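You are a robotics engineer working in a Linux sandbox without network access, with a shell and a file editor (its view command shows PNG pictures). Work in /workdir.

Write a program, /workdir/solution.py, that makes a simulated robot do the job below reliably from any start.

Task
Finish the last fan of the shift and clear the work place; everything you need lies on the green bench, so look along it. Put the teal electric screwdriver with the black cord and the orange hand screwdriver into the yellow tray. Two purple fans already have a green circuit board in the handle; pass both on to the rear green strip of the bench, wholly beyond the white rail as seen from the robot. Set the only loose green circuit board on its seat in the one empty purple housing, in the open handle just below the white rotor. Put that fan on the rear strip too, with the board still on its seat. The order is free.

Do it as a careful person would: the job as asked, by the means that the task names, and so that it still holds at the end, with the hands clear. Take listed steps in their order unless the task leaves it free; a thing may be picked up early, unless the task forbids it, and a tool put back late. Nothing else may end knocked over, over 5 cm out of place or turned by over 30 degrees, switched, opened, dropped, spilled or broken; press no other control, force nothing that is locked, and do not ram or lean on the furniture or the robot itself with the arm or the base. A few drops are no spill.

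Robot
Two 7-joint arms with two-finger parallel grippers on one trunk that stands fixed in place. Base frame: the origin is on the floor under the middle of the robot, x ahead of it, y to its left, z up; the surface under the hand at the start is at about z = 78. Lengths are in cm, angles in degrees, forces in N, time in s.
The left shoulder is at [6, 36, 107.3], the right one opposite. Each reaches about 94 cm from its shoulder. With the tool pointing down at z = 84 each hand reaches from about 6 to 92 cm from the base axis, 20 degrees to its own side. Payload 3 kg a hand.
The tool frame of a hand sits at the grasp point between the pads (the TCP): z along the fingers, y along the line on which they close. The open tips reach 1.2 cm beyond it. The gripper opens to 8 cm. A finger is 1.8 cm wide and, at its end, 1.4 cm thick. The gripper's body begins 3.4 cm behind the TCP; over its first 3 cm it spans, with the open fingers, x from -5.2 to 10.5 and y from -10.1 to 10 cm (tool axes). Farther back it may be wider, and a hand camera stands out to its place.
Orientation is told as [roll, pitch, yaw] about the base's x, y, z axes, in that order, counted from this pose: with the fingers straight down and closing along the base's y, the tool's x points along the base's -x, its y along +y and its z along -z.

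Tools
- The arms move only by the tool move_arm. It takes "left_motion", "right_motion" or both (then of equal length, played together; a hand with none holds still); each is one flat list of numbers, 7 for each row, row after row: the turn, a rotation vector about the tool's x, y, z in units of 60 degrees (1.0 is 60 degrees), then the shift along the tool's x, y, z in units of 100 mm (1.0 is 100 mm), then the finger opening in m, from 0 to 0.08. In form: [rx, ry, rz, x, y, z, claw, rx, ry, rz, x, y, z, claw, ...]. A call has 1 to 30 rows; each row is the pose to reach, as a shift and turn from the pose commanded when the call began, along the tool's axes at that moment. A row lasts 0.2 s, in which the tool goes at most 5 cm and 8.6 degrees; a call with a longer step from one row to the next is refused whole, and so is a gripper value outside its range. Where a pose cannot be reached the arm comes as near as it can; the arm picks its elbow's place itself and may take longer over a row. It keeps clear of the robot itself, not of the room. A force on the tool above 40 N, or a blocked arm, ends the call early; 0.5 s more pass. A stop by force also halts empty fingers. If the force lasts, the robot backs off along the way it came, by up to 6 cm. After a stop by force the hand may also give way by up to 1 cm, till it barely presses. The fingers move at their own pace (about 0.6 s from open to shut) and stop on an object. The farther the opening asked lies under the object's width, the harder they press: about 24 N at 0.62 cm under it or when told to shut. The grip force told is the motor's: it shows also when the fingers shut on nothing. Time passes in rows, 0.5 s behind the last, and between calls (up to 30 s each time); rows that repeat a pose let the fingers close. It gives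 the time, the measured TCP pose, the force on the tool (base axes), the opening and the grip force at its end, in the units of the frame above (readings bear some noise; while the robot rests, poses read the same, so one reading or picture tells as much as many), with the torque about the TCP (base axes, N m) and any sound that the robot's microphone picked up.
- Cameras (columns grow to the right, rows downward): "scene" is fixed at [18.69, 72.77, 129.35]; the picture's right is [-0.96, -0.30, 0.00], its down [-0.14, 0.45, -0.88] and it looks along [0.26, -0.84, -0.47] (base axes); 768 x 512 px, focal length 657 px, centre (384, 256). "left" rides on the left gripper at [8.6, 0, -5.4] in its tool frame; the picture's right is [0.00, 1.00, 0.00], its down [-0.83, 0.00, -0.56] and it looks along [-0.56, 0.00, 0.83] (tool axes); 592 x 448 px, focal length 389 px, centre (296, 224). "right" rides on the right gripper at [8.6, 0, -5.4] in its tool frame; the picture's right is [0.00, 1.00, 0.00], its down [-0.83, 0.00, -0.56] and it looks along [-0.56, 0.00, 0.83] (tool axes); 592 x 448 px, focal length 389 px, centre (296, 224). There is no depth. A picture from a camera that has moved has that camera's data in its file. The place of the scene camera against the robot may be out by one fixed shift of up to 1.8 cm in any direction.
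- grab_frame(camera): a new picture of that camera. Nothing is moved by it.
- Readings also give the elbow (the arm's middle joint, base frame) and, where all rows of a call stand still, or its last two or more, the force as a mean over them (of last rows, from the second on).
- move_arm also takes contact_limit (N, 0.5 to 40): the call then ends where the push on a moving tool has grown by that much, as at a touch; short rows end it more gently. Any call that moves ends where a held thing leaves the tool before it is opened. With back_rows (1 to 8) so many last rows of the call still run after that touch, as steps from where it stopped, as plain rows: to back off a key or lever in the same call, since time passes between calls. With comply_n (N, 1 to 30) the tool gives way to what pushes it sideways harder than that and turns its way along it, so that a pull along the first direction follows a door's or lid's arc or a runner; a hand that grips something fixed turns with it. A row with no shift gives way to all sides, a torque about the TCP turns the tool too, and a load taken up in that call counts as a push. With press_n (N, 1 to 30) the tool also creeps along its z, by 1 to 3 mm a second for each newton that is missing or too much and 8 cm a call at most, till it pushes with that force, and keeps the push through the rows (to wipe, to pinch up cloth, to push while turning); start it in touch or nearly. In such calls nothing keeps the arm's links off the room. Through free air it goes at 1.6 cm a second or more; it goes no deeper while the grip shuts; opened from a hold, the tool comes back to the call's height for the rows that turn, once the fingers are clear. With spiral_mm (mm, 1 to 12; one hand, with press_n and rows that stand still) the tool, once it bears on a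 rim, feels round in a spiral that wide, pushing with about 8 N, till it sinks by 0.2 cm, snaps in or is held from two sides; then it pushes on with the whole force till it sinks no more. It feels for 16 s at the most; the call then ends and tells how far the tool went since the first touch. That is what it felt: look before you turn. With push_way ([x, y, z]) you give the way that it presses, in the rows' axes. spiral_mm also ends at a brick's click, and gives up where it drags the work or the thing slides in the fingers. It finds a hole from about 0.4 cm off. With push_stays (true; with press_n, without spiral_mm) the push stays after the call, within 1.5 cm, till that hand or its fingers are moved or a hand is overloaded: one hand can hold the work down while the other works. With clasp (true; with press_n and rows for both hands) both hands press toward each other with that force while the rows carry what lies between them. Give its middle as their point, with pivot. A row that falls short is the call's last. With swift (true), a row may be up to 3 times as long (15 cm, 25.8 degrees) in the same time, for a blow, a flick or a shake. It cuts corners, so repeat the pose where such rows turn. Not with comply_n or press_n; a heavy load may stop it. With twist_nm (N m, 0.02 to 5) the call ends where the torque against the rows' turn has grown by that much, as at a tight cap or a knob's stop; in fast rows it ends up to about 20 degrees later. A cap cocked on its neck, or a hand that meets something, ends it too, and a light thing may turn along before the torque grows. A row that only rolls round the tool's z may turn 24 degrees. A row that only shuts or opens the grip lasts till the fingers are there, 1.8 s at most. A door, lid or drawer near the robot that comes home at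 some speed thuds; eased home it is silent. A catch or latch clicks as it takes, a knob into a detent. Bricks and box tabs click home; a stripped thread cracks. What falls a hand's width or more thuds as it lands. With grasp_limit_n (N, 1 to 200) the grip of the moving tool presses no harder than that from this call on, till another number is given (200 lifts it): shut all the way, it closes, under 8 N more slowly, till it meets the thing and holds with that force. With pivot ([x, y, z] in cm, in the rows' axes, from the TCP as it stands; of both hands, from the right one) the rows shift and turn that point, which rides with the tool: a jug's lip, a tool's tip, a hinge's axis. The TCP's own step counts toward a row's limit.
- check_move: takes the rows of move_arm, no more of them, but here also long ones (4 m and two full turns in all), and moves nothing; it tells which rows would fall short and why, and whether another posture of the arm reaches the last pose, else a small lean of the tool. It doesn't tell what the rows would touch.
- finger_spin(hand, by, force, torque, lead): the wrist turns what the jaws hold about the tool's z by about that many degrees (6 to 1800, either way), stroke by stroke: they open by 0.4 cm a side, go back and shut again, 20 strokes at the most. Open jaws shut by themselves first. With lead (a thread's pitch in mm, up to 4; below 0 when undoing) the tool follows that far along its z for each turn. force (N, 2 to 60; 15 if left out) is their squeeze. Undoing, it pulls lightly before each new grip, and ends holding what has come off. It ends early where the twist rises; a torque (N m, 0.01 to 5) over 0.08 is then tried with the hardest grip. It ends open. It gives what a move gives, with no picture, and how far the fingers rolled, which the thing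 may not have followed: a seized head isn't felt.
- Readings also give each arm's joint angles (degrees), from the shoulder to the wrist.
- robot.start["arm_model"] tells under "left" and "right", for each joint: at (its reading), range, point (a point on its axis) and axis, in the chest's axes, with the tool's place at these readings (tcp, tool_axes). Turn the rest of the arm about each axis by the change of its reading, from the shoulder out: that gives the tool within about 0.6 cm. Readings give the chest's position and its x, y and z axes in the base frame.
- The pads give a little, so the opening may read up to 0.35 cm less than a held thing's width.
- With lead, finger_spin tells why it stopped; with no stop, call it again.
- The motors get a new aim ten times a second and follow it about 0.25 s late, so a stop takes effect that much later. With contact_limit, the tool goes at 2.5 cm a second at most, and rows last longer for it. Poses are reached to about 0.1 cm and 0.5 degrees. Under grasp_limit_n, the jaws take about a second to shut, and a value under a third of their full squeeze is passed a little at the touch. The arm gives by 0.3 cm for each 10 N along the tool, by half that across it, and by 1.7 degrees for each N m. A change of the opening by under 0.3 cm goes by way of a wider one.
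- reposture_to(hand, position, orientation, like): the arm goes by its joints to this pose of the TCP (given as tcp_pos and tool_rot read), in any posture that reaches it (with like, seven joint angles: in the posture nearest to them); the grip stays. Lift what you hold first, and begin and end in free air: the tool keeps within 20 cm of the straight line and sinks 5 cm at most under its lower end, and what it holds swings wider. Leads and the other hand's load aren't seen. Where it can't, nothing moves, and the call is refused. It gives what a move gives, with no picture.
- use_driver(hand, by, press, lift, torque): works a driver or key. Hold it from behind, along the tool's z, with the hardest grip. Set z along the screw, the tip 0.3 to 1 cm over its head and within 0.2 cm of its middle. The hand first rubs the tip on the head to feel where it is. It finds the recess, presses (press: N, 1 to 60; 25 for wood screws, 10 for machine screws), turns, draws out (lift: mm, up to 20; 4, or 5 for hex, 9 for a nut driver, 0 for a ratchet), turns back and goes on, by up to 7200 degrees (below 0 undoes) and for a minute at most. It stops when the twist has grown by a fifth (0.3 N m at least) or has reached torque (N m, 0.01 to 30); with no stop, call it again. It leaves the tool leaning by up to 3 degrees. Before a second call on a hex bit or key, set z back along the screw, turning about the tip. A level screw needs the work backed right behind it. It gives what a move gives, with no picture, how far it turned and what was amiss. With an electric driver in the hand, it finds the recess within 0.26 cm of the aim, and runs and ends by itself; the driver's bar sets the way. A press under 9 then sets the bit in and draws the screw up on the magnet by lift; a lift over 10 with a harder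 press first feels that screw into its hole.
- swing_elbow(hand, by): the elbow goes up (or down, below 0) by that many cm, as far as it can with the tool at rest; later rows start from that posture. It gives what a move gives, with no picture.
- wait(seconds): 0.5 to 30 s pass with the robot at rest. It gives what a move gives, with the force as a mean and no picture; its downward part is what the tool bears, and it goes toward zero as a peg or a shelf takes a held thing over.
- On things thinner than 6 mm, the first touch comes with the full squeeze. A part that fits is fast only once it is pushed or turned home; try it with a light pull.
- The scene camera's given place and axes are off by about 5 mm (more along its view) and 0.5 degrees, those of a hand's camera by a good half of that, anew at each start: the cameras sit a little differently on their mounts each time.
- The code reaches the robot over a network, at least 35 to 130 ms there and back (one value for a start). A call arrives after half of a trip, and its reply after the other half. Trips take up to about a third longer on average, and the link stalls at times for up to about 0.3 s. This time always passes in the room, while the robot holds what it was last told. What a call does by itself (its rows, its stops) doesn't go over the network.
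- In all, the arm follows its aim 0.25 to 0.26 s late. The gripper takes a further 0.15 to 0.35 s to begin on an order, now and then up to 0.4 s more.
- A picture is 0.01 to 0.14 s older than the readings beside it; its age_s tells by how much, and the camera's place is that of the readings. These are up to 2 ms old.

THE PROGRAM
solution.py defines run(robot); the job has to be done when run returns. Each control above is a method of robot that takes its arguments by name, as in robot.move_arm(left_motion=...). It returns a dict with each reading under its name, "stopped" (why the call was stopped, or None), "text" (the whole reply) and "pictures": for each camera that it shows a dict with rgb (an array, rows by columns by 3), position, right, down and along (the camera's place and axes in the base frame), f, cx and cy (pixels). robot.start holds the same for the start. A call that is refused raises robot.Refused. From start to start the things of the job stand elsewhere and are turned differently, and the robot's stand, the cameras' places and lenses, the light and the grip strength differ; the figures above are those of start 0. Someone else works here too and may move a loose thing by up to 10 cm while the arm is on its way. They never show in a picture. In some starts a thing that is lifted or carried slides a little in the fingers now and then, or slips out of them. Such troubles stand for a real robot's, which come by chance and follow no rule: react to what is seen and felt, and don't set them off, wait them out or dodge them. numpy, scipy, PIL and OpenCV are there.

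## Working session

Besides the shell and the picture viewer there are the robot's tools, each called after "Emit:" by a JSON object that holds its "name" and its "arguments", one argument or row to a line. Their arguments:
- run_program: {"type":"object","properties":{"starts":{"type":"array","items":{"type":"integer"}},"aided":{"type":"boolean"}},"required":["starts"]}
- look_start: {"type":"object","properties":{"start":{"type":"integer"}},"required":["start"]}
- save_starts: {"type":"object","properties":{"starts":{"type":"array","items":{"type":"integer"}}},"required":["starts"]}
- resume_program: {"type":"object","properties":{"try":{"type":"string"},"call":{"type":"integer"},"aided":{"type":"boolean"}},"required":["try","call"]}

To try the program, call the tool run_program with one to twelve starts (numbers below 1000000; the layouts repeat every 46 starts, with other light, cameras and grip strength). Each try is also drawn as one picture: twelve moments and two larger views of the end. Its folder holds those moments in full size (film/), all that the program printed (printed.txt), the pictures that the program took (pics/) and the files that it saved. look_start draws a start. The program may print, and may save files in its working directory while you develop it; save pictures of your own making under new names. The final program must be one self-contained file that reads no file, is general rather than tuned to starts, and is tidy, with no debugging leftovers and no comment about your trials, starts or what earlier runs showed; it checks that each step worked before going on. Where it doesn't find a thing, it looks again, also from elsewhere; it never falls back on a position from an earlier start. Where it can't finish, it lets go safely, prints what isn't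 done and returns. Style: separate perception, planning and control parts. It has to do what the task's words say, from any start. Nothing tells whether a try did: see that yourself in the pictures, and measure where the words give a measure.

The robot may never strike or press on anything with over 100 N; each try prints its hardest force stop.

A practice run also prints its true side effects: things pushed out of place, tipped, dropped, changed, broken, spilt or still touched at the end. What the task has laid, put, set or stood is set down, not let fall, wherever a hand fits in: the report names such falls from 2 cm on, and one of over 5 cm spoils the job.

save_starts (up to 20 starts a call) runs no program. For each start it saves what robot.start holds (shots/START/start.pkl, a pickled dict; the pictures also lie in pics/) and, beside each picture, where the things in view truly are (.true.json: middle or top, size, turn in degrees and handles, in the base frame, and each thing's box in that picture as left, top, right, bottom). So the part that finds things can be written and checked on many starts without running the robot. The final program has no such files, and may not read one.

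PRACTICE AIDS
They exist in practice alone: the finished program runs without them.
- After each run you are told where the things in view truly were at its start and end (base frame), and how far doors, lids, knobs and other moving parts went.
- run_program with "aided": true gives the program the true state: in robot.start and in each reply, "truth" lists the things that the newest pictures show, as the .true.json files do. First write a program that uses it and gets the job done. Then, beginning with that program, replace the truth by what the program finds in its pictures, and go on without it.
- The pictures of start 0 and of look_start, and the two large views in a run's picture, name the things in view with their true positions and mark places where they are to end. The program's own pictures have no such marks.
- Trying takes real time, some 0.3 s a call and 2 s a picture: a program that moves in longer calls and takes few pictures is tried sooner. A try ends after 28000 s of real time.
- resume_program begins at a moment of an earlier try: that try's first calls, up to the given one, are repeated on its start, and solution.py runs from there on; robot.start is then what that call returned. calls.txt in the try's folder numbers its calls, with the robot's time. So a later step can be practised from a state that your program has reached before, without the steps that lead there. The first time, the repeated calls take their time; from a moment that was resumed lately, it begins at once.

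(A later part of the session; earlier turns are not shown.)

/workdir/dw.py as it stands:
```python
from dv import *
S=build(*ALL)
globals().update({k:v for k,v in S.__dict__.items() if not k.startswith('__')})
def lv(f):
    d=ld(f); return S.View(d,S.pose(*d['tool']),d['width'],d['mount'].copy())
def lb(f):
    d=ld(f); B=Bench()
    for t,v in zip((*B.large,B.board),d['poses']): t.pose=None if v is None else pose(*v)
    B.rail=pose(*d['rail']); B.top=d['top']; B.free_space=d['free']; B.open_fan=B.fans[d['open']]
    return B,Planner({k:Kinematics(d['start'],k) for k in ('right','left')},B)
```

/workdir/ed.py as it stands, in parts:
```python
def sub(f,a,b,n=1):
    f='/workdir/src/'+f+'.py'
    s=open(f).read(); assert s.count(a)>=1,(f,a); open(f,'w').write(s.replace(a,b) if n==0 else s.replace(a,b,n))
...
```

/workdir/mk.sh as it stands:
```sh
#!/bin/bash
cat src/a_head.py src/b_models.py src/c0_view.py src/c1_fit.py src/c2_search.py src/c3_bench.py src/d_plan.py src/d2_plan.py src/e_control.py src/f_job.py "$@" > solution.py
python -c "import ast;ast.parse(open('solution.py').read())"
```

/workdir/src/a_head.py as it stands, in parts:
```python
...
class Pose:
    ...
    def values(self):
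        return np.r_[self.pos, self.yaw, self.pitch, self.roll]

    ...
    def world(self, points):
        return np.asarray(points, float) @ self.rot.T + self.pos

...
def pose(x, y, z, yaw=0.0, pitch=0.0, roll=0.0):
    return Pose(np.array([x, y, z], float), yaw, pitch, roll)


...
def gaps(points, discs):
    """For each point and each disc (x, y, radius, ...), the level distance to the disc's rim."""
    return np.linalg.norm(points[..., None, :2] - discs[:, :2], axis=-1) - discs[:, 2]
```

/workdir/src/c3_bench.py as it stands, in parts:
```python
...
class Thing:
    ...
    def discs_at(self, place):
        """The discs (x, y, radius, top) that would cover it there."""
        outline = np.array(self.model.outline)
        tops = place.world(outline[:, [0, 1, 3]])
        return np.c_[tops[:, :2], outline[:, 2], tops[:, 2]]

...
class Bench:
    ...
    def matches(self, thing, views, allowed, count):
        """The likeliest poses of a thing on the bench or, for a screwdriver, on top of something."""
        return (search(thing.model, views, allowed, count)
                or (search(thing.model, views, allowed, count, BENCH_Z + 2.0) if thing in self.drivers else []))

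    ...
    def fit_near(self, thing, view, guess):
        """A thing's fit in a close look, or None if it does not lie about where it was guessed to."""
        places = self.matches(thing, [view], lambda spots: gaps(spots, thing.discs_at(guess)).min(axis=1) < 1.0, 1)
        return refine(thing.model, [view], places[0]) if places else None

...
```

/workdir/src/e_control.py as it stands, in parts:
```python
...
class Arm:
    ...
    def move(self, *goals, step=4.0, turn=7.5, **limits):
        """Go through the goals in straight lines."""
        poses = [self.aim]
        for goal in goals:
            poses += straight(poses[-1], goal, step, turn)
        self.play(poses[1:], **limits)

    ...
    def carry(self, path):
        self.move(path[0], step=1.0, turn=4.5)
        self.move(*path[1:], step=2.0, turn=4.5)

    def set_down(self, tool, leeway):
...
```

View /workdir/v/a.png

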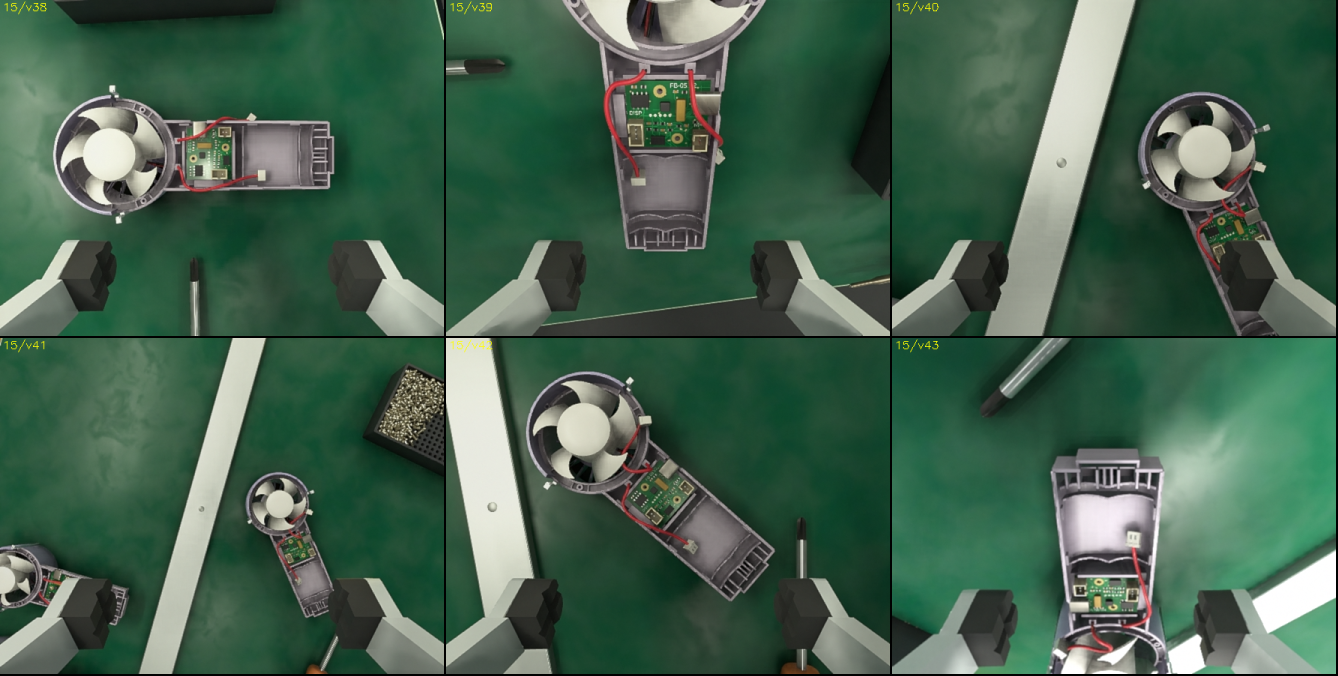

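```bash
cd /workdir && cat ed.py; sed -n 26,130p runs/037_start9/log.txt | cut -c1-230 | grep -v "tray" 
```

```text
def sub(f,a,b,n=1):
    f='/workdir/src/'+f+'.py'
    s=open(f).read(); assert s.count(a)>=1,(f,a); open(f,'w').write(s.replace(a,b) if n==0 else s.replace(a,b,n))
def between(f,a,b,new):
    f='/workdir/src/'+f+'.py'
    s=open(f).read(); i=s.index(a); j=s.index(b,i) if b else len(s); open(f,'w').write(s[:i]+new+s[j:])
 225    confirm v17 fan fit0.98(40.37 12.93 78.00|-109.6 0.0 0.0) moved 0.0
 226    board_on_fan v17 fan(40.37 12.93 78.00|-109.6 0.0 0.0) => None
 232    confirm v18 circuit board fit0.99(60.08 3.82 78.44|171.9 12.0 0.0) moved 0.0
 262    mount_from_fan [v19 v20 v21 ..4] (40.37 12.93 78.00|-109.6 0.0 0.0) => fit0.97(40.36 12.90 78.00|-109.8 0.0 0.0)
 271    confirm v23 circuit board fit0.99(60.14 3.88 78.44|171.6 12.0 0.0) moved 0.1
 281    fit_tilted_board [v23 v24 v25] (60.14 3.88 78.44|171.6 12.0 0.0) => fit0.39(60.14 3.88 78.39|171.8 10.4 -0.5)
 281    TROUBLE Trouble the views of the board do not agree (60.40 4.45 84.49|42.0 -0.7 -0.2) [12, 42, 28, 97, -26, 47, 10]
 281    release at (60.40 4.45 84.49|42.0 -0.7 -0.2) w 8.01 F 0.5
 290    confirm v26 fan fit0.97(40.37 12.88 78.00|-109.9 0.0 0.0) moved 0.0
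 290    board_on_fan v26 fan(40.37 12.88 78.00|-109.9 0.0 0.0) => None
 297    confirm v27 circuit board None moved -1.0
 307    confirm v29 circuit board fit0.94(66.48 -2.10 78.44|178.5 12.0 0.0) moved 0.1
 311    confirm v30 circuit board fit0.94(66.45 -2.09 78.44|178.6 12.0 0.0) moved 0.0
 323    fit_tilted_board [v30 v31 v32] (66.45 -2.09 78.44|178.6 12.0 0.0) => fit0.95(66.46 -2.10 78.45|178.9 9.0 3.5)
 323 > seat_board  right False
 329    still v33 0.93 (-0.03 -0.04 -0.00|0.1 0.0 -0.0)
 350    carry n 21 z 81.1..85.5 mid [57.0, 12.0, 81.0] w 0.91
 378    sight v34 corner (0.04 -1.94 5.51|-0.1 29.9 8.2) hold (-1.16 -0.60 1.48|179.8 6.1 0.0) fan (0.05 -0.05 0.03|0.2 -0.0 0.0) F 0.2
 388    sight v35 corner (0.19 -2.04 3.83|-0.1 30.0 7.8) hold (-1.16 -0.61 1.48|179.8 6.2 -0.2) fan (-0.05 0.04 -0.02|0.5 -0.0 0.0) F 0.6
 420    sight v36 corner (1.26 -2.17 3.04|-0.5 19.7 8.1) hold (-1.17 -0.62 1.48|-180.0 5.8 -0.1) fan (0.17 0.08 0.06|0.4 -0.0 0.0) F 1.6
 432    sight v37 corner (1.31 -2.02 3.13|-1.8 19.8 8.1) hold (-1.18 -0.61 1.46|180.0 5.8 -0.1) fan (0.13 -0.08 -0.02|2.0 -0.0 0.0) F 0.9
 432    lead_crosses v37  => True
 479    STOP right (38.57 13.73 83.56|73.4 2.0 -0.2) F 0 stopped in row 6 (right hand): the held thing left the tool; the commanded pose is now the measured one
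 479  ! seat_board Slipped the held thing left the fingers
 479    TROUBLE Slipped the held thing left the fingers (38.57 13.73 83.56|73.4 2.0 -0.2) [22, 35, 36, 115, -31, 42, 4]
 479    release at (38.57 13.73 83.56|73.4 2.0 -0.2) w 0.01 F 0.4
 489    confirm v38 fan fit0.90(40.07 12.44 78.00|-103.0 0.0 0.0) moved 0.3
 490    board_on_fan v38 fan(40.07 12.44 78.00|-103.0 0.0 0.0) => (38.93 12.54 81.52|-107.2 -4.2 -5.6)
 503    fit_tilted_board [v38 v39 v40] (38.93 12.54 81.52|-107.2 -4.2 -5.6) => fit0.92(38.92 12.57 81.50|-107.1 -5.2 -6.1)
 503    seated False (-0.01 -0.38 0.36|-4.1 -5.2 -6.1)
 503    lead_crosses v38  => True
 503 > seat_board  right True
 506    still v41 0.89 (-0.03 0.00 0.00|0.1 -0.0 0.0)
 533  ! seat_board Trouble the fingers met 0.0 cm instead of 0.9 cm
 533    TROUBLE Trouble the fingers met 0.0 cm instead of 0.9 cm (38.95 13.98 82.83|73.8 11.4 6.3) [25, 41, 35, 104, -24, 57, -2]
 533    release at (38.95 13.98 82.83|73.8 11.4 6.3) w 0.0 F 0.9
 547    confirm v42 fan fit0.97(40.08 12.42 78.00|-103.0 0.0 0.0) moved 0.1
 547    board_on_fan v42 fan(40.08 12.42 78.00|-103.0 0.0 0.0) => (39.28 12.51 81.41|-104.1 -4.7 -0.2)
 559    fit_tilted_board [v42 v43 v44] (39.28 12.51 81.41|-104.1 -4.7 -0.2) => fit0.88(39.29 12.55 81.42|-103.9 -6.3 0.1)
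 559    seated False (-0.08 -0.05 0.23|-0.9 -6.3 0.1)
 559    lead_crosses v42  => True
 559 > seat_board  right True
 564    still v45 0.91 (0.02 -0.01 -0.00|-0.0 -0.0 -0.0)
 579  ! seat_board Touched the hand bears on something
 579    TROUBLE Touched the hand bears on something (38.96 14.09 82.97|76.2 12.1 0.0) [28, 39, 32, 105, -29, 56, 0]
 579    release at (38.96 14.09 82.97|76.2 12.1 0.0) w 1.52 F 5.3
 596    confirm v46 fan fit0.96(40.45 12.35 78.00|-103.9 0.0 0.0) moved 0.4
 597    board_on_fan v46 fan(40.45 12.35 78.00|-103.9 0.0 0.0) => (39.65 12.45 81.33|-104.5 -0.5 -0.3)
 611    fit_tilted_board [v46 v47 v48] (39.65 12.45 81.33|-104.5 -0.5 -0.3) => fit0.87(39.66 12.48 81.28|-104.3 -1.7 0.1)
 611    seated True (-0.07 -0.04 0.10|-0.4 -1.7 0.1)
 611 > pursue  last fan onto the rear strip 
 616    confirm v49 fan fit0.96(40.46 12.35 78.00|-103.9 0.0 0.0) moved 0.0
 616 > bring  fan(40.46 12.35 78.00|-103.9 0.0 0.0) left g(0.00 -4.60 3.00|-90.0 -0.0 0.0) -> (86.45 12.03 78.00|-89.9 -0.0 0.0)
 635    still v50 0.94 (-0.02 0.02 0.00|0.3 -0.0 0.0)
 653    carry n 25 z 83.2..83.2 mid [59.0, 13.0, 83.0] w 4.17
 664    STOP left (38.21 13.45 83.26|166.6 -0.2 0.0) F 1 stopped in row 3 (left hand): the held thing left the tool; the commanded pose is now the measured one
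 664  ! bring Slipped the held thing left the fingers
 664    TROUBLE Slipped the held thing left the fingers (38.21 13.45 83.26|166.6 -0.2 0.0) [60, 6, -23, 157, 7, 18, -164]
 664    release at (38.21 13.45 83.26|166.6 -0.2 0.0) w 0.0 F 1.3
 681    confirm v51 fan fit0.96(40.39 12.84 78.00|-110.1 0.0 0.0) moved 2.3
 681 > bring  fan(40.39 12.84 78.00|-110.1 0.0 0.0) left g(0.00 -4.60 3.00|-90.0 -0.0 0.0) -> (85.96 12.03 78.00|-119.9 -0.0 0.0)
 689    still v52 0.95 (0.03 0.06 0.00|0.1 -0.0 0.0)
 711    carry n 26 z 83.2..83.2 mid [60.0, 14.0, 83.0] w 4.2
 757    release at (81.83 14.47 81.04|150.3 0.2 0.1) w 4.2 F 1.2
 770    confirm v53 fan fit0.97(85.86 12.25 78.00|-119.5 0.0 0.0) moved 0.2
 787    unwind left (40.00 44.00 116.00|0.0 20.0 0.0) [104, 44, -132, 128, 19, 101, -40]
 937 > pursue  first finished fan onto the rear strip 
 951    confirm v89 fan fit0.97(86.42 38.01 78.00|-90.7 0.0 0.0) moved 0.1
 951 > pursue  second finished fan onto the rear strip 
 955    confirm v90 fan fit0.97(86.44 26.00 78.00|-90.3 0.0 0.0) moved 0.1
 955 > pursue  board onto its seat 
 958    confirm v91 fan fit0.98(85.85 12.17 78.00|-119.5 0.0 0.0) moved 0.1
 958    board_on_fan v91 fan(85.85 12.17 78.00|-119.5 0.0 0.0) => (85.11 12.46 81.27|-120.6 0.5 0.1)
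 973    fit_tilted_board [v91 v92 v93] (85.11 12.46 81.27|-120.6 0.5 0.1) => fit0.88(85.15 12.54 81.18|-120.7 -0.1 -0.3)
 973    seated True (-0.05 -0.02 0.02|-1.2 -0.1 -0.3)
 973 > pursue  last fan onto the rear strip 
 976    confirm v94 fan fit0.98(85.82 12.25 78.00|-119.5 0.0 0.0) moved 0.1
 993    unwind left (62.00 25.00 112.00|0.0 0.0 0.0) [-92, -12, 98, 108, 13, 70, 2]
1009    unwind right (40.00 -13.00 116.00|0.0 20.0 0.0) [-55, -48, 61, 117, 39, 111, -5]
1146 > pursue  first finished fan onto the rear strip 
1158    confirm v127 fan fit0.97(86.42 37.99 78.00|-90.7 0.0 0.0) moved 0.0
1158 > pursue  second finished fan onto the rear strip 
1162    confirm v128 fan fit0.97(86.42 26.02 78.00|-90.3 0.0 0.0) moved 0.0
1162 > pursue  board onto its seat 
1165    confirm v129 fan fit0.98(85.87 12.19 78.00|-119.5 0.0 0.0) moved 0.1
1165    board_on_fan v129 fan(85.87 12.19 78.00|-119.5 0.0 0.0) => (85.13 12.48 81.23|-120.6 0.5 0.3)
1177    fit_tilted_board [v129 v130 v131] (85.13 12.48 81.23|-120.6 0.5 0.3) => fit0.87(85.15 12.51 81.20|-120.7 -0.1 -0.2)
1177    seated True (-0.05 -0.02 0.02|-1.1 -0.1 -0.2)
1177 > pursue  last fan onto the rear strip 
1182    confirm v132 fan fit0.98(85.86 12.25 78.00|-119.5 0.0 0.0) moved 0.0
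```

```bash
cd /workdir && python - <<'E'
from ed import *
sub('c3_bench','''        places = self.matches(thing, [view], lambda spots: gaps(spots, thing.discs_at(guess)).min(axis=1) < 1.0, 1)
''','''        region = np.vstack([thing.discs_at(guess)[:, :3], np.r_[guess.world(thing.model.anchor.points[0])[:2], 2.0]])
        places = self.matches(thing, [view], lambda spots: gaps(spots, region).min(axis=1) < 1.0, 1)
''')
sub('e_control','''        self.move(path[0], step=1.0, turn=4.5)
        self.move(*path[1:], step=2.0, turn=4.5)
''','''        """Lift the load and take it along a path, gently enough to stop should it sag and catch on something."""
        self.move(path[0], step=1.0, turn=4.5)
        self.move(*path[1:], step=2.0, turn=4.5, contact_limit=2.0 * self.TOUCH)
''')
E
cat > t50.py <<'E'
from dw import *
import sys
B,P=lb('runs/037_start15/b42.pkl')
v=lv('runs/037_start15/v45.pkl')
f=B.fit_near(B.tray,v,B.tray.pose); print(f.support,f.pose.values.round(1),B.tray.pose.values.round(1))
E
python t50.py; ./mk.sh dev_log.py
```

```text
0.6219512195121951 [ 45.8 -34.4  78.   89.8   0.    0. ] [ 45.3 -34.   78.  -91.    0.    0. ]
```

Emit:
{"name": "run_program", "arguments": {
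  "starts": [15,104,105,16,55,17]
}}

```text
start 15: the program ran to its end; ended at 677 s after 317 calls; force stops 0; side effects: none; picture: runs/038_start15/film.png
truly, at the start (base frame, cm): electric screwdriver middle [24.7, -20.9, 79.9], turned 7.0 degrees; yellow tray middle [45.8, -34.7, 80.0], turned -91.0 degrees; hand screwdriver middle [43.8, 21.6, 79.5], turned -102.0 degrees; right finished fan housing middle [58.0, 23.7, 81.3], turned -93.0 degrees; rear bench strip top [79.0, 6.0, 78.0], turned -90.0 degrees; left finished fan housing middle [58.0, 33.0, 81.3], turned -96.0 degrees; circuit board middle [50.5, -12.8, 78.4], turned -1.0 degrees; current fan board seat top [38.7, 4.2, 80.8], turned -99.0 degrees; current fan housing middle [39.4, 4.4, 80.5], turned -99.0 degrees; right finished fan rotor middle [62.8, 23.5, 82.8], turned to -0.0 degrees (shut 0.0, open 360.0); motor lead middle [57.2, 25.5, 82.6]; left finished fan rotor middle [62.8, 32.5, 82.8], turned to -0.0 degrees (shut 0.0, open 360.0); display lead middle [57.0, 31.2, 82.6]; display lead middle [56.3, 23.0, 82.4]; rotor-side screw middle [58.3, 23.9, 81.8], turned -93.0 degrees; fitted circuit board middle [57.3, 23.5, 82.1], turned -93.0 degrees
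truly, at the end (base frame, cm): electric screwdriver middle [47.3, -33.3, 80.1], turned 65.0 degrees; yellow tray middle [45.8, -34.7, 80.0], turned -91.0 degrees; hand screwdriver middle [42.8, -39.8, 79.8], turned -15.0 degrees; right finished fan housing middle [76.4, 20.2, 80.5], turned -90.0 degrees; left finished fan housing middle [76.4, 32.0, 80.5], turned -90.0 degrees; circuit board middle [75.9, 3.9, 81.2], turned -89.0 degrees; current fan board seat top [75.9, 3.8, 80.8], turned -89.0 degrees; current fan housing middle [76.5, 4.1, 80.5], turned -89.0 degrees; screwdriver plug middle [52.6, -66.0, 86.5], turned -90.0 degrees; voltage knob middle [35.8, 69.7, 84.9], turned to 0.0 degrees (shut 0.0, open 240.0); screwdriver cord middle [45.2, -58.3, 79.4]; tester switch middle [29.7, 69.7, 83.9], turned to -0.0 degrees (shut 0.0, open 24.0); motor tester middle [35.5, 75.5, 81.0], turned -90.0 degrees; start lever middle [43.7, -34.3, 80.1], turned to -0.0 degrees (shut 0.0, open 8.0); tester cord middle [49.3, 80.3, 79.0]; tester plug middle [52.6, 89.0, 86.5], turned -90.0 degrees
truly, parts that move: right finished fan rotor turns from 0 (shut) to 360 (open) degrees: -0 at the start, -0 to 0.2 on the way, 0.2 at the end; left finished fan rotor turns from 0 (shut) to 360 (open) degrees: -0 at the start, -0.2 to -0 on the way, -0.2 at the end; voltage knob turns from 0 (shut) to 240 (open) degrees: 0 at the start, 0 to 0 on the way, 0 at the end; current fan rotor turns from 0 (shut) to 360 (open) degrees: 0 at the start, -0.5 to 0.7 on the way, 0.3 at the end; tester switch turns from 0 (shut) to 24 (open) degrees: -0 at the start, -0 to -0 on the way, -0 at the end; direction switch slides from 0 (shut) to 14 (open) mm: 0 at the start, 0 to 0.4 on the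 way, 0.1 at the end; torque ring turns from 0 (shut) to 180 (open) degrees: 45 at the start, 45 to 45 on the way, 45 at the end; screwdriver bit turns from 0 (shut) to 360 (open) degrees: -0 at the start, -0 to -0 on the way, -0 at the end
board onto its seat: the held thing left the fingers
All done.

start 104: the program ran to its end; ended at 757 s after 384 calls; force stops 0; side effects: none; picture: runs/038_start104/film.png
truly, at the start (base frame, cm): electric screwdriver middle [24.7, -20.9, 79.9], turned 7.0 degrees; yellow tray middle [45.5, -37.3, 80.0], turned -93.0 degrees; hand screwdriver middle [29.5, 23.0, 79.5], turned 128.0 degrees; right finished fan housing middle [58.0, 23.7, 81.3], turned -93.0 degrees; rear bench strip top [79.0, 6.0, 78.0], turned -90.0 degrees; left finished fan housing middle [58.0, 33.0, 81.3], turned -96.0 degrees; circuit board middle [51.6, -11.9, 78.4], turned -173.0 degrees; current fan board seat top [29.0, 7.2, 80.8], turned -88.0 degrees; current fan housing middle [29.7, 7.6, 80.5], turned -88.0 degrees; display lead middle [56.3, 23.0, 82.4]; wide display plug middle [53.3, 23.7, 81.6], turned 57.0 degrees; motor lead middle [57.2, 25.5, 82.6]; fitted circuit board middle [57.3, 23.5, 82.1], turned -93.0 degrees; narrow motor plug middle [55.6, 26.5, 81.5], turned -93.0 degrees; display lead middle [57.0, 31.2, 82.6]; right finished fan rotor middle [62.8, 23.5, 82.8], turned to -0.0 degrees (shut 0.0, open 360.0)
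truly, at the end (base frame, cm): electric screwdriver middle [47.7, -36.8, 80.1], turned 67.0 degrees; yellow tray middle [45.8, -37.9, 80.0], turned -91.0 degrees; hand screwdriver middle [43.1, -43.1, 79.7], turned -17.0 degrees; right finished fan housing middle [76.3, 22.0, 80.5], turned -90.0 degrees; rear bench strip top [79.0, 6.0, 78.0], turned -90.0 degrees; left finished fan housing middle [76.4, 34.1, 80.5], turned -90.0 degrees; circuit board middle [76.0, 7.8, 81.2], turned -90.0 degrees; current fan board seat top [75.9, 7.7, 80.8], turned -90.0 degrees; current fan housing middle [76.6, 8.0, 80.5], turned -90.0 degrees; screwdriver plug middle [52.6, -66.0, 86.5], turned -90.0 degrees; screwdriver cord middle [36.2, -51.5, 79.8]; start lever middle [44.2, -37.9, 80.1], turned to -0.0 degrees (shut 0.0, open 8.0); direction switch middle [51.0, -35.0, 80.1], slid to 0.0 (shut 0.0, open 1.4); torque ring middle [38.9, -32.6, 80.1], turned to 45.0 degrees (shut 0.0, open 180.0); screwdriver bit middle [36.1, -31.4, 80.1], turned to 0.0 degrees (shut 0.0, open 360.0)
truly, parts that move: right finished fan rotor turns from 0 (shut) to 360 (open) degrees: -0 at the start, -0.1 to -0 on the way, -0.1 at the end; current fan rotor turns from 0 (shut) to 360 (open) degrees: 0 at the start, -0.4 to 2.2 on the way, 2.2 at the end; left finished fan rotor turns from 0 (shut) to 360 (open) degrees: -0 at the start, -0.2 to -0 on the way, -0.2 at the end; direction switch slides from 0 (shut) to 14 (open) mm: 0 at the start, 0 to 0.5 on the way, 0 at the end; torque ring turns from 0 (shut) to 180 (open) degrees: 45 at the start, 45 to 45 on the way, 45 at the end; screwdriver bit turns from 0 (shut) to 360 (open) degrees: -0 at the start, -0 to -0 on the way, 0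 at the end; start lever turns from 0 (shut) to 8 (open) degrees: -0 at the start, -0 to -0 on the way, -0 at the end
last fan onto the rear strip: the held thing left the fingers
hand screwdriver into the tray: the held thing left the fingers
hand screwdriver into the tray: the held thing left the fingers
All done.

start 105: the program ran to its end; ended at 698 s after 314 calls; force stops 0; side effects: none; picture: runs/038_start105/film.png
truly, at the start (base frame, cm): electric screwdriver middle [24.8, -20.9, 79.9], turned 7.0 degrees; yellow tray middle [45.8, -34.6, 80.0], turned -91.0 degrees; hand screwdriver middle [29.6, 17.5, 79.5], turned -160.0 degrees; right finished fan housing middle [58.0, 23.7, 81.3], turned -93.0 degrees; rear bench strip top [79.0, 6.0, 78.0], turned -90.0 degrees; left finished fan housing middle [58.0, 33.0, 81.3], turned -96.0 degrees; circuit board middle [49.4, -7.7, 78.4], turned 91.0 degrees; current fan housing middle [30.2, 4.0, 80.5], turned -107.0 degrees; display lead middle [57.0, 31.3, 82.6]; motor lead middle [57.2, 25.5, 82.6]; left finished fan rotor middle [62.8, 32.5, 82.8], turned to -0.0 degrees (shut 0.0, open 360.0); motor lead middle [56.4, 33.7, 82.4]; fitted circuit board middle [57.3, 32.8, 82.1], turned -96.0 degrees; right finished fan rotor middle [62.8, 23.5, 82.8], turned to -0.0 degrees (shut 0.0, open 360.0); display lead middle [56.3, 23.0, 82.4]; fitted circuit board middle [57.3, 23.5, 82.1], turned -93.0 degrees
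truly, at the end (base frame, cm): electric screwdriver middle [47.5, -33.9, 80.2], turned 63.0 degrees; yellow tray middle [45.8, -34.7, 80.0], turned -91.0 degrees; hand screwdriver middle [43.1, -40.0, 79.8], turned -17.0 degrees; right finished fan housing middle [76.4, 20.0, 80.5], turned -90.0 degrees; rear bench strip top [79.0, 6.0, 78.0], turned -90.0 degrees; left finished fan housing middle [76.0, 32.0, 80.5], turned -90.0 degrees; circuit board middle [73.6, 3.1, 81.2], turned -31.0 degrees; current fan board seat top [73.6, 3.1, 80.8], turned -30.0 degrees; current fan housing middle [73.7, 3.8, 80.5], turned -30.0 degrees; screwdriver plug middle [52.6, -66.0, 86.5], turned -90.0 degrees; screwdriver cord middle [44.8, -58.6, 79.4]; motor tester middle [35.5, 75.5, 81.0], turned -90.0 degrees; start lever middle [44.0, -34.7, 80.2], turned to -0.0 degrees (shut 0.0, open 8.0); direction switch middle [50.9, -32.3, 80.3], slid to 0.0 (shut 0.0, open 1.4); torque ring middle [39.0, -29.1, 80.0], turned to 44.9 degrees (shut 0.0, open 180.0); screwdriver bit middle [36.3, -27.7, 80.0], turned to -0.0 degrees (shut 0.0, open 360.0)
truly, parts that move: left finished fan rotor turns from 0 (shut) to 360 (open) degrees: -0 at the start, -0 to 0.2 on the way, 0.2 at the end; right finished fan rotor turns from 0 (shut) to 360 (open) degrees: -0 at the start, -0 to 0.1 on the way, 0.1 at the end; voltage knob turns from 0 (shut) to 240 (open) degrees: 0 at the start, 0 to 0 on the way, 0 at the end; current fan rotor turns from 0 (shut) to 360 (open) degrees: 0 at the start, -2.7 to 0.1 on the way, -0.6 at the end; direction switch slides from 0 (shut) to 14 (open) mm: 0 at the start, 0 to 0.5 on the way, 0 at the end; torque ring turns from 0 (shut) to 180 (open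) degrees: 45 at the start, 44.9 to 45 on the way, 44.9 at the end; screwdriver bit turns from 0 (shut) to 360 (open) degrees: -0 at the start, -0 to -0 on the way, -0 at the end; start lever turns from 0 (shut) to 8 (open) degrees: -0 at the start, -0 to -0 on the way, -0 at the end
All done.

start 16: the program ran to its end; ended at 733 s after 364 calls; force stops 0; side effects: none; picture: runs/038_start16/film.png
truly, at the start (base frame, cm): electric screwdriver middle [24.7, -20.9, 79.9], turned 7.0 degrees; yellow tray middle [45.8, -34.7, 80.0], turned -91.0 degrees; hand screwdriver middle [39.3, 23.5, 79.5], turned 88.0 degrees; right finished fan housing middle [58.0, 23.7, 81.3], turned -93.0 degrees; rear bench strip top [79.0, 6.0, 78.0], turned -90.0 degrees; left finished fan housing middle [58.0, 33.0, 81.3], turned -96.0 degrees; circuit board middle [48.0, 14.3, 78.4], turned -22.0 degrees; current fan board seat top [35.7, 2.9, 80.8], turned 94.0 degrees; current fan housing middle [35.0, 2.5, 80.5], turned 94.0 degrees; display lead middle [57.0, 31.2, 82.6]; left finished fan rotor middle [62.8, 32.5, 82.8], turned to -0.0 degrees (shut 0.0, open 360.0); motor lead middle [56.5, 33.7, 82.4]; motor lead middle [57.2, 25.5, 82.6]; fitted circuit board middle [57.3, 32.8, 82.1], turned -96.0 degrees; right finished fan rotor middle [62.8, 23.5, 82.8], turned to -0.0 degrees (shut 0.0, open 360.0); wide display plug middle [55.3, 30.6, 81.5], turned -96.0 degrees
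truly, at the end (base frame, cm): electric screwdriver middle [47.4, -33.5, 80.1], turned 63.0 degrees; yellow tray middle [45.8, -34.7, 80.0], turned -91.0 degrees; hand screwdriver middle [42.8, -39.9, 79.8], turned -15.0 degrees; right finished fan housing middle [76.3, 21.9, 80.5], turned -91.0 degrees; rear bench strip top [79.0, 6.0, 78.0], turned -90.0 degrees; left finished fan housing middle [76.3, 33.9, 80.5], turned -91.0 degrees; circuit board middle [76.2, 4.5, 81.2], turned 120.0 degrees; current fan board seat top [76.2, 4.5, 80.8], turned 120.0 degrees; current fan housing middle [75.8, 3.9, 80.5], turned 120.0 degrees; screwdriver plug middle [52.6, -66.0, 86.5], turned -90.0 degrees; screwdriver cord middle [44.9, -58.5, 79.4]; start lever middle [43.9, -34.4, 80.1], turned to -0.0 degrees (shut 0.0, open 8.0); direction switch middle [50.8, -31.9, 80.1], slid to 0.0 (shut 0.0, open 1.4); torque ring middle [38.9, -28.7, 80.1], turned to 45.0 degrees (shut 0.0, open 180.0); screwdriver bit middle [36.2, -27.4, 80.1], turned to -0.0 degrees (shut 0.0, open 360.0)
truly, parts that move: left finished fan rotor turns from 0 (shut) to 360 (open) degrees: -0 at the start, -0 to 0.1 on the way, 0.1 at the end; right finished fan rotor turns from 0 (shut) to 360 (open) degrees: -0 at the start, -0 to 2.6 on the way, 2.6 at the end; current fan rotor turns from 0 (shut) to 360 (open) degrees: 0 at the start, -0.1 to 5.5 on the way, 5.4 at the end; direction switch slides from 0 (shut) to 14 (open) mm: 0 at the start, 0 to 0.3 on the way, 0 at the end; torque ring turns from 0 (shut) to 180 (open) degrees: 45 at the start, 45 to 45 on the way, 45 at the end; screwdriver bit turns from 0 (shut) to 360 (open) degrees: -0 at the start, -0 to -0 on the way, -0 at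 the end; start lever turns from 0 (shut) to 8 (open) degrees: -0 at the start, -0 to -0 on the way, -0 at the end
second finished fan onto the rear strip: the held thing met something on its way down
second finished fan onto the rear strip: the held thing left the fingers
hand screwdriver into the tray: the hand screwdriver is no longer where it was
All done.

start 55: the program ran to its end; ended at 566 s after 278 calls; force stops 0; side effects: none; picture: runs/038_start55/film.png
truly, at the start (base frame, cm): electric screwdriver middle [34.7, -16.0, 79.9], turned 7.0 degrees; yellow tray middle [54.7, -33.6, 80.0], turned 173.0 degrees; hand screwdriver middle [40.6, 28.1, 79.5], turned 0.0 degrees; right finished fan housing middle [68.0, 28.7, 81.3], turned -93.0 degrees; rear bench strip top [89.0, 11.0, 78.0], turned -90.0 degrees; left finished fan housing middle [68.0, 38.0, 81.3], turned -96.0 degrees; circuit board middle [59.9, 3.8, 78.4], turned 172.0 degrees; current fan housing middle [40.2, 12.9, 80.5], turned -110.0 degrees; wide display plug middle [63.3, 28.7, 81.6], turned 57.0 degrees; display lead middle [66.3, 28.0, 82.4]; motor lead middle [67.2, 30.5, 82.6]; display lead middle [67.0, 36.2, 82.6]; fitted circuit board middle [67.3, 28.5, 82.1], turned -93.0 degrees; wide display plug middle [65.3, 35.6, 81.5], turned -96.0 degrees; narrow motor plug middle [63.4, 38.6, 81.6], turned 4.0 degrees; motor lead middle [66.5, 38.7, 82.4]
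truly, at the end (base frame, cm): electric screwdriver middle [53.3, -35.6, 80.6], turned 19.0 degrees; yellow tray middle [54.7, -33.6, 80.0], turned 173.0 degrees; hand screwdriver middle [60.0, -31.5, 79.8], turned -82.0 degrees; right finished fan housing middle [86.6, 26.0, 80.5], turned -90.0 degrees; left finished fan housing middle [86.8, 38.0, 80.5], turned -91.0 degrees; circuit board middle [85.3, 12.1, 81.2], turned -120.0 degrees; current fan board seat top [85.2, 12.1, 80.8], turned -120.0 degrees; current fan housing middle [85.9, 12.0, 80.5], turned -120.0 degrees; screwdriver plug middle [62.6, -61.0, 86.5], turned -90.0 degrees; screwdriver cord middle [47.6, -58.2, 79.2]; motor tester middle [45.5, 80.5, 81.0], turned -90.0 degrees; direction switch middle [56.8, -36.8, 80.8], slid to -0.0 (shut 0.0, open 1.4); start lever middle [50.1, -33.8, 80.4], turned to -0.0 degrees (shut 0.0, open 8.0)
truly, parts that move: voltage knob turns from 0 (shut) to 240 (open) degrees: 0 at the start, 0 to 0 on the way, 0 at the end; current fan rotor turns from 0 (shut) to 360 (open) degrees: -0 at the start, -0.9 to 0.1 on the way, -0.7 at the end; screwdriver bit turns from 0 (shut) to 360 (open) degrees: -0 at the start, -0 to -0 on the way, 0 at the end; right finished fan rotor turns from 0 (shut) to 360 (open) degrees: -0 at the start, -0.2 to -0 on the way, -0.2 at the end; direction switch slides from 0 (shut) to 14 (open) mm: 0 at the start, 0 to 0 on the way, -0 at the end; start lever turns from 0 (shut) to 8 (open) degrees: -0 at the start, -0 to -0 on the way, -0 at the end; torque ring turns from 0 (shut) to 180 (open) degrees: 45 at the start, 45 to 45 on the way, 45 at the end; left finished fan rotor turns from 0 (shut) to 360 (open) degrees: -0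 at the start, -0 to 0.1 on the way, 0.1 at the end
All done.

start 17: the program ran to its end; ended at 662 s after 326 calls; force stops 0; side effects: none; picture: runs/038_start17/film.png
truly, at the start (base frame, cm): electric screwdriver middle [34.7, -26.0, 79.9], turned 7.0 degrees; yellow tray middle [55.8, -39.7, 80.0], turned -91.0 degrees; hand screwdriver middle [41.5, 14.3, 79.5], turned -46.0 degrees; right finished fan housing middle [68.0, 18.7, 81.3], turned -93.0 degrees; rear bench strip top [89.0, 1.0, 78.0], turned -90.0 degrees; left finished fan housing middle [68.0, 28.0, 81.3], turned -96.0 degrees; circuit board middle [62.8, 10.1, 78.4], turned 133.0 degrees; current fan board seat top [42.1, -0.3, 80.8], turned -89.0 degrees; current fan housing middle [42.8, 0.0, 80.5], turned -89.0 degrees; narrow motor plug middle [63.4, 28.6, 81.6], turned 4.0 degrees; wide display plug middle [63.3, 18.7, 81.6], turned 57.0 degrees; display lead middle [67.0, 26.2, 82.6]; motor lead middle [67.2, 20.5, 82.6]; wide display plug middle [65.3, 25.6, 81.5], turned -96.0 degrees; motor lead middle [66.5, 28.7, 82.4]; narrow motor plug middle [65.6, 21.5, 81.5], turned -93.0 degrees
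truly, at the end (base frame, cm): electric screwdriver middle [57.7, -38.5, 80.2], turned 65.0 degrees; yellow tray middle [55.8, -39.7, 80.0], turned -91.0 degrees; hand screwdriver middle [52.9, -44.9, 79.7], turned -18.0 degrees; right finished fan housing middle [86.5, 16.1, 80.5], turned -90.0 degrees; rear bench strip top [89.0, 1.0, 78.0], turned -90.0 degrees; left finished fan housing middle [86.9, 27.7, 80.5], turned -91.0 degrees; circuit board middle [85.7, -14.3, 81.2], turned -90.0 degrees; current fan board seat top [85.7, -14.4, 80.8], turned -91.0 degrees; current fan housing middle [86.4, -14.1, 80.5], turned -91.0 degrees; voltage knob middle [45.8, 64.7, 84.9], turned to 0.0 degrees (shut 0.0, open 240.0); tester switch middle [39.7, 64.7, 83.9], turned to -0.0 degrees (shut 0.0, open 24.0); motor tester middle [45.5, 70.5, 81.0], turned -90.0 degrees; screwdriver cord middle [53.2, -60.4, 79.4]; screwdriver plug middle [62.6, -71.0, 86.5], turned -90.0 degrees; start lever middle [54.2, -39.5, 80.2], turned to -0.0 degrees (shut 0.0, open 8.0); torque ring middle [49.0, -34.0, 80.1], turned to 45.0 degrees (shut 0.0, open 180.0)
truly, parts that move: voltage knob turns from 0 (shut) to 240 (open) degrees: 0 at the start, 0 to 0 on the way, 0 at the end; tester switch turns from 0 (shut) to 24 (open) degrees: -0 at the start, -0 to -0 on the way, -0 at the end; direction switch slides from 0 (shut) to 14 (open) mm: 0 at the start, 0 to 0.3 on the way, 0 at the end; current fan rotor turns from 0 (shut) to 360 (open) degrees: 0 at the start, -0.1 to 1.9 on the way, 1.9 at the end; start lever turns from 0 (shut) to 8 (open) degrees: -0 at the start, -0 to -0 on the way, -0 at the end; screwdriver bit turns from 0 (shut) to 360 (open) degrees: -0 at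 the start, -0 to -0 on the way, 0 at the end; torque ring turns from 0 (shut) to 180 (open) degrees: 45 at the start, 45 to 45 on the way, 45 at the end; right finished fan rotor turns from 0 (shut) to 360 (open) degrees: -0 at the start, -0 to 0.1 on the way, 0.1 at the end
hand screwdriver into the tray: the hand screwdriver is no longer where it was
All done.
```

View /workdir/runs/038_start55/film.png

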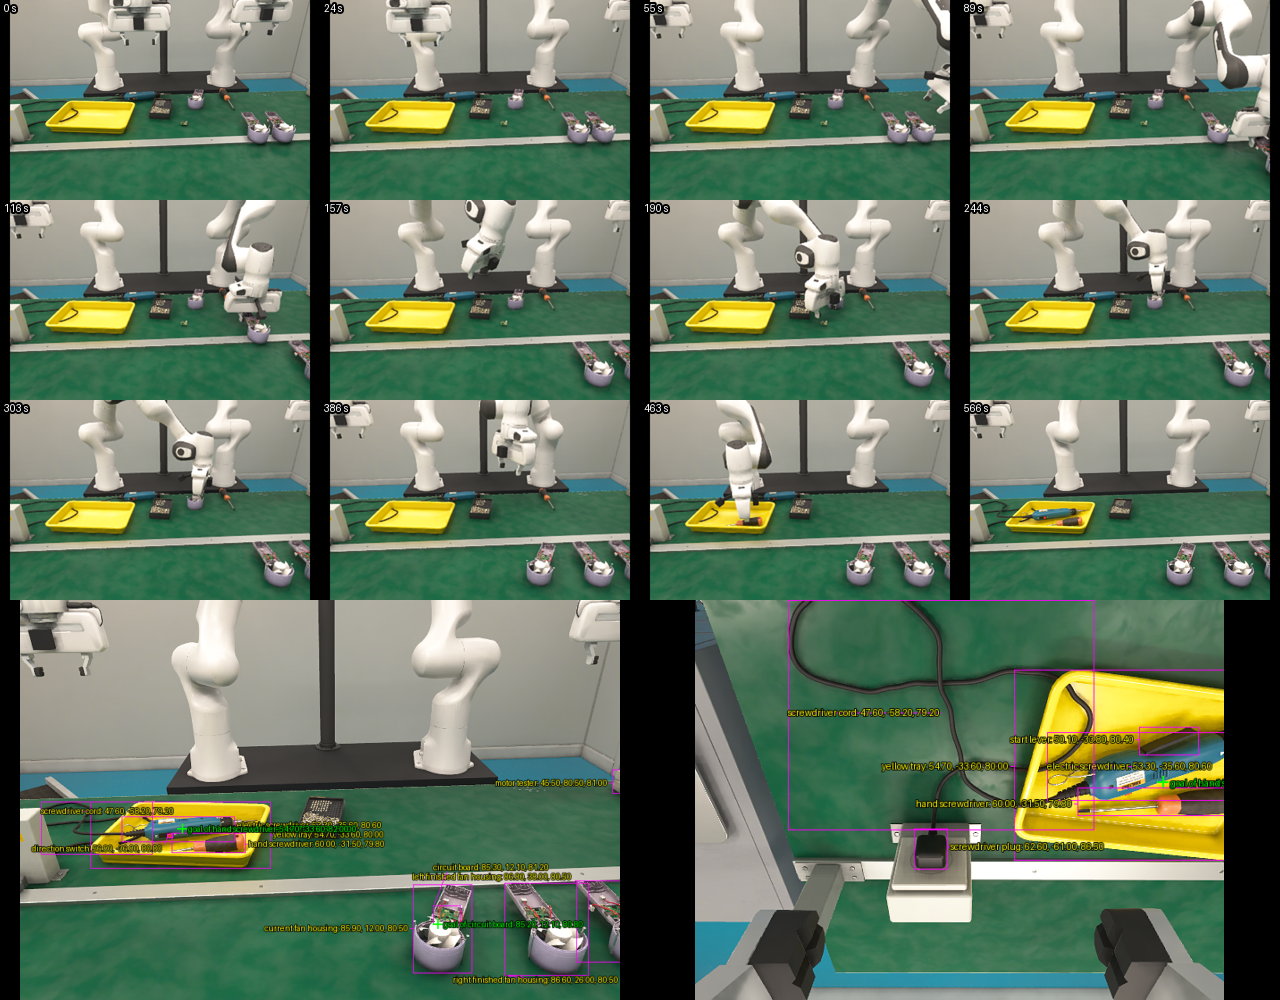

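```bash
cd /workdir; for s in 15 104 105 16 55 17; do echo == $s; grep -n -E "STOP|TROUBLE" runs/038_start$s/log.txt | cut -c1-170; done; grep -A30 "pursue  hand screw" runs/038_start55/log.txt | head -50 | cut -c1-200
```

```text
== 15
21: 239    STOP left (71.81 20.19 80.97|-180.0 0.1 0.1) F 1 stopped in row 1 (left hand): the force on the tool changed by as much as was asked; the commanded pose now li
36: 406    STOP right (38.24 5.69 83.97|80.7 -20.6 -7.8) F 1 stopped in row 2 (right hand): the held thing left the tool; the commanded pose is now the measured one
38: 406    TROUBLE Slipped the held thing left the fingers (38.24 5.69 83.97|80.7 -20.6 -7.8) [34, 21, 10, 142, -40, -4, 4]
88: 956    STOP left (47.94 -33.44 80.76|-23.9 -11.8 0.1) F 4 stopped in row 2 (left hand): the force on the tool changed by as much as was asked; the commanded pose now 
== 104
63: 721    STOP right (40.89 8.65 83.13|175.7 -0.2 0.1) F 1 stopped in row 9 (right hand): the held thing left the tool; the commanded pose is now the measured one
65: 721    TROUBLE Slipped the held thing left the fingers (40.89 8.65 83.13|175.7 -0.2 0.1) [12, 33, 39, 122, -34, 37, -101]
71: 823    STOP right (72.00 8.08 80.97|179.8 0.3 0.0) F 1 stopped in row 1 (right hand): the force on the tool changed by as much as was asked; the commanded pose now l
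80: 874    STOP right (36.55 15.85 82.40|117.6 11.7 0.3) F 0 stopped in row 4 (right hand): the held thing left the tool; the commanded pose is now the measured one
82: 874    TROUBLE Slipped the held thing left the fingers (36.55 15.85 82.40|117.6 11.7 0.3) [38, 36, 25, 108, -32, 50, -34]
89: 915    STOP right (45.30 7.88 82.29|98.8 11.8 0.1) F 0 stopped in row 8 (right hand): the held thing left the tool; the commanded pose is now the measured one
91: 915    TROUBLE Slipped the held thing left the fingers (45.30 7.88 82.29|98.8 11.8 0.1) [26, 35, 26, 111, -31, 50, -28]
107:1071    STOP left (24.44 -3.73 79.98|-83.3 -0.2 -0.3) F 3 stopped in row 1 (left hand): the force on the tool changed by as much as was asked; the commanded pose now 
114:1186    STOP right (47.65 -36.59 80.76|153.7 0.0 -0.1) F 4 stopped in row 2 (right hand): the force on the tool changed by as much as was asked; the commanded pose no
== 105
83:1021    STOP left (48.04 -33.98 82.10|-25.0 -11.7 0.0) F 5 stopped in row 2 (left hand): the force on the tool changed by as much as was asked; the commanded pose now 
== 16
21: 240    STOP left (72.01 22.10 83.06|179.8 0.0 -0.1) F 1 stopped in row 1 (left hand): the force on the tool changed by as much as was asked; the commanded pose now li
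23: 240    TROUBLE Touched the held thing met something on its way down (72.01 22.10 83.06|179.8 0.0 -0.1) [31, 42, -22, 97, 20, 45, -180]
25: 270    STOP left (53.40 23.80 83.72|177.4 0.3 0.0) F 2 stopped in row 1 (left hand): the force on the tool changed by as much as was asked; the commanded pose now li
34: 340    TROUBLE Slipped the held thing left the fingers (71.67 22.08 82.94|179.6 -0.4 0.0) [24, 40, -13, 98, 13, 44, -176]
92: 999    TROUBLE Trouble the hand screwdriver is no longer where it was (38.87 20.29 84.97|87.9 12.0 0.2) [38, 44, 28, 92, -27, 63, -11]
== 55
83: 929    STOP right (53.57 -36.40 80.87|108.9 -0.3 -0.2) F 1 stopped in row 2 (right hand): the force on the tool changed by as much as was asked; the commanded pose no
== 17
67: 717    TROUBLE Trouble the hand screwdriver is no longer where it was (38.72 17.37 85.05|133.1 0.1 0.0) [51, 31, 8, 110, -6, 39, -71]
91: 986    STOP right (58.38 -38.76 80.25|155.2 0.5 0.0) F 4 stopped in row 2 (right hand): the force on the tool changed by as much as was asked; the commanded pose now 
 754 > pursue  hand screwdriver into the tray 
 759    confirm v48 yellow tray fit0.65(54.49 -33.50 78.00|172.7 0.0 0.0) moved 0.6
 767    unwind left (40.94 32.25 102.00|90.0 34.2 0.0) [110, 37, -118, 157, 67, 78, 36]
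 773    confirm v49 hand screwdriver fit0.90(40.62 28.12 78.00|-0.4 0.0 0.0) moved 0.3
 773 > bring  hand screwdriver(40.62 28.12 78.00|-0.4 0.0 0.0) right g(-4.30 0.00 1.90|180.0 -0.0 0.0) -> (59.99 -31.48 78.30|-81.9 -0.0 0.0)
 787    still v50 0.46 (-0.11 -0.04 0.00|0.5 -0.0 0.0)
 799    carry n 46 z 82.1..84.5 mid [66.0, 7.0, 82.0] w 3.18
 850    release at (59.30 -27.22 80.12|98.2 0.3 -0.1) w 3.19 F 1.1
 858    confirm v51 yellow tray fit0.50(54.63 -33.46 78.00|172.9 0.0 0.0) moved 0.1
 862    confirm v52 hand screwdriver fit0.40(60.06 -31.41 78.00|-78.7 0.0 0.0) moved 0.3
 862 > pursue  electric screwdriver into the tray 
 866    confirm v53 yellow tray fit0.49(54.60 -33.69 78.00|172.9 0.0 0.0) moved 0.2
 870    confirm v54 electric screwdriver fit0.75(34.78 -16.03 78.00|97.2 0.0 0.0) moved 0.4
 870 > bring  electric screwdriver(34.78 -16.03 78.00|97.2 0.0 0.0) right g(-0.75 0.00 1.90|0.0 -0.0 0.0) -> (53.25 -35.64 78.30|108.9 -0.0 0.0)
 874    still v55 0.39 (0.07 0.07 0.00|0.0 -0.0 0.0)
 888    carry n 16 z 82.1..84.5 mid [45.0, -27.0, 84.0] w 5.03
 929    STOP right (53.57 -36.40 80.87|108.9 -0.3 -0.2) F 1 stopped in row 2 (right hand): the force on the tool changed by as much as was asked; the commanded pose now l
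 929    release at (53.57 -36.40 80.87|108.9 -0.3 -0.2) w 5.02 F 0.6
 937    confirm v56 yellow tray fit0.50(54.91 -33.51 78.00|173.0 0.0 0.0) moved 0.4
 941    confirm v57 electric screwdriver fit0.49(53.47 -35.84 78.00|108.0 0.0 0.0) moved 0.4
 941 > pursue  first finished fan onto the rear strip 
 956    confirm v58 fan fit0.97(86.92 37.99 78.00|-90.7 0.0 0.0) moved 0.0
 956 > pursue  second finished fan onto the rear strip 
 961    confirm v59 fan fit0.96(86.75 25.99 78.00|-89.8 0.0 0.0) moved 0.0
 961 > pursue  board onto its seat 
 965    confirm v60 fan fit0.95(86.05 11.98 78.00|-119.9 0.0 0.0) moved 0.0
 966    board_on_fan v60 fan(86.05 11.98 78.00|-119.9 0.0 0.0) => (85.37 12.23 81.30|-119.8 1.1 -0.2)
 979    fit_tilted_board [v60 v61 v62] (85.37 12.23 81.30|-119.8 1.1 -0.2) => fit0.91(85.35 12.21 81.23|-119.8 -0.2 -0.4)
 979    seated True (-0.03 0.06 0.02|0.1 -0.2 -0.4)
 979 > pursue  last fan onto the rear strip 
 984    confirm v63 fan fit0.95(86.02 11.95 78.00|-119.8 0.0 0.0) moved 0.1
 984 > pursue  hand screwdriver into the tray 
 989    confirm v64 yellow tray fit0.54(54.61 -33.51 78.00|172.1 0.0 0.0) moved 0.3
 992    confirm v65 hand screwdriver fit0.44(59.80 -31.42 78.00|-86.6 0.0 0.0) moved 0.3
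 992 > pursue  electric screwdriver into the tray 
 996    confirm v66 yellow tray fit0.48(54.52 -33.54 78.00|172.8 0.0 0.0) moved 0.1
 999    confirm v67 electric screwdriver fit0.52(53.18 -35.92 78.00|109.3 0.0 0.0) moved 0.3
1008 end
```

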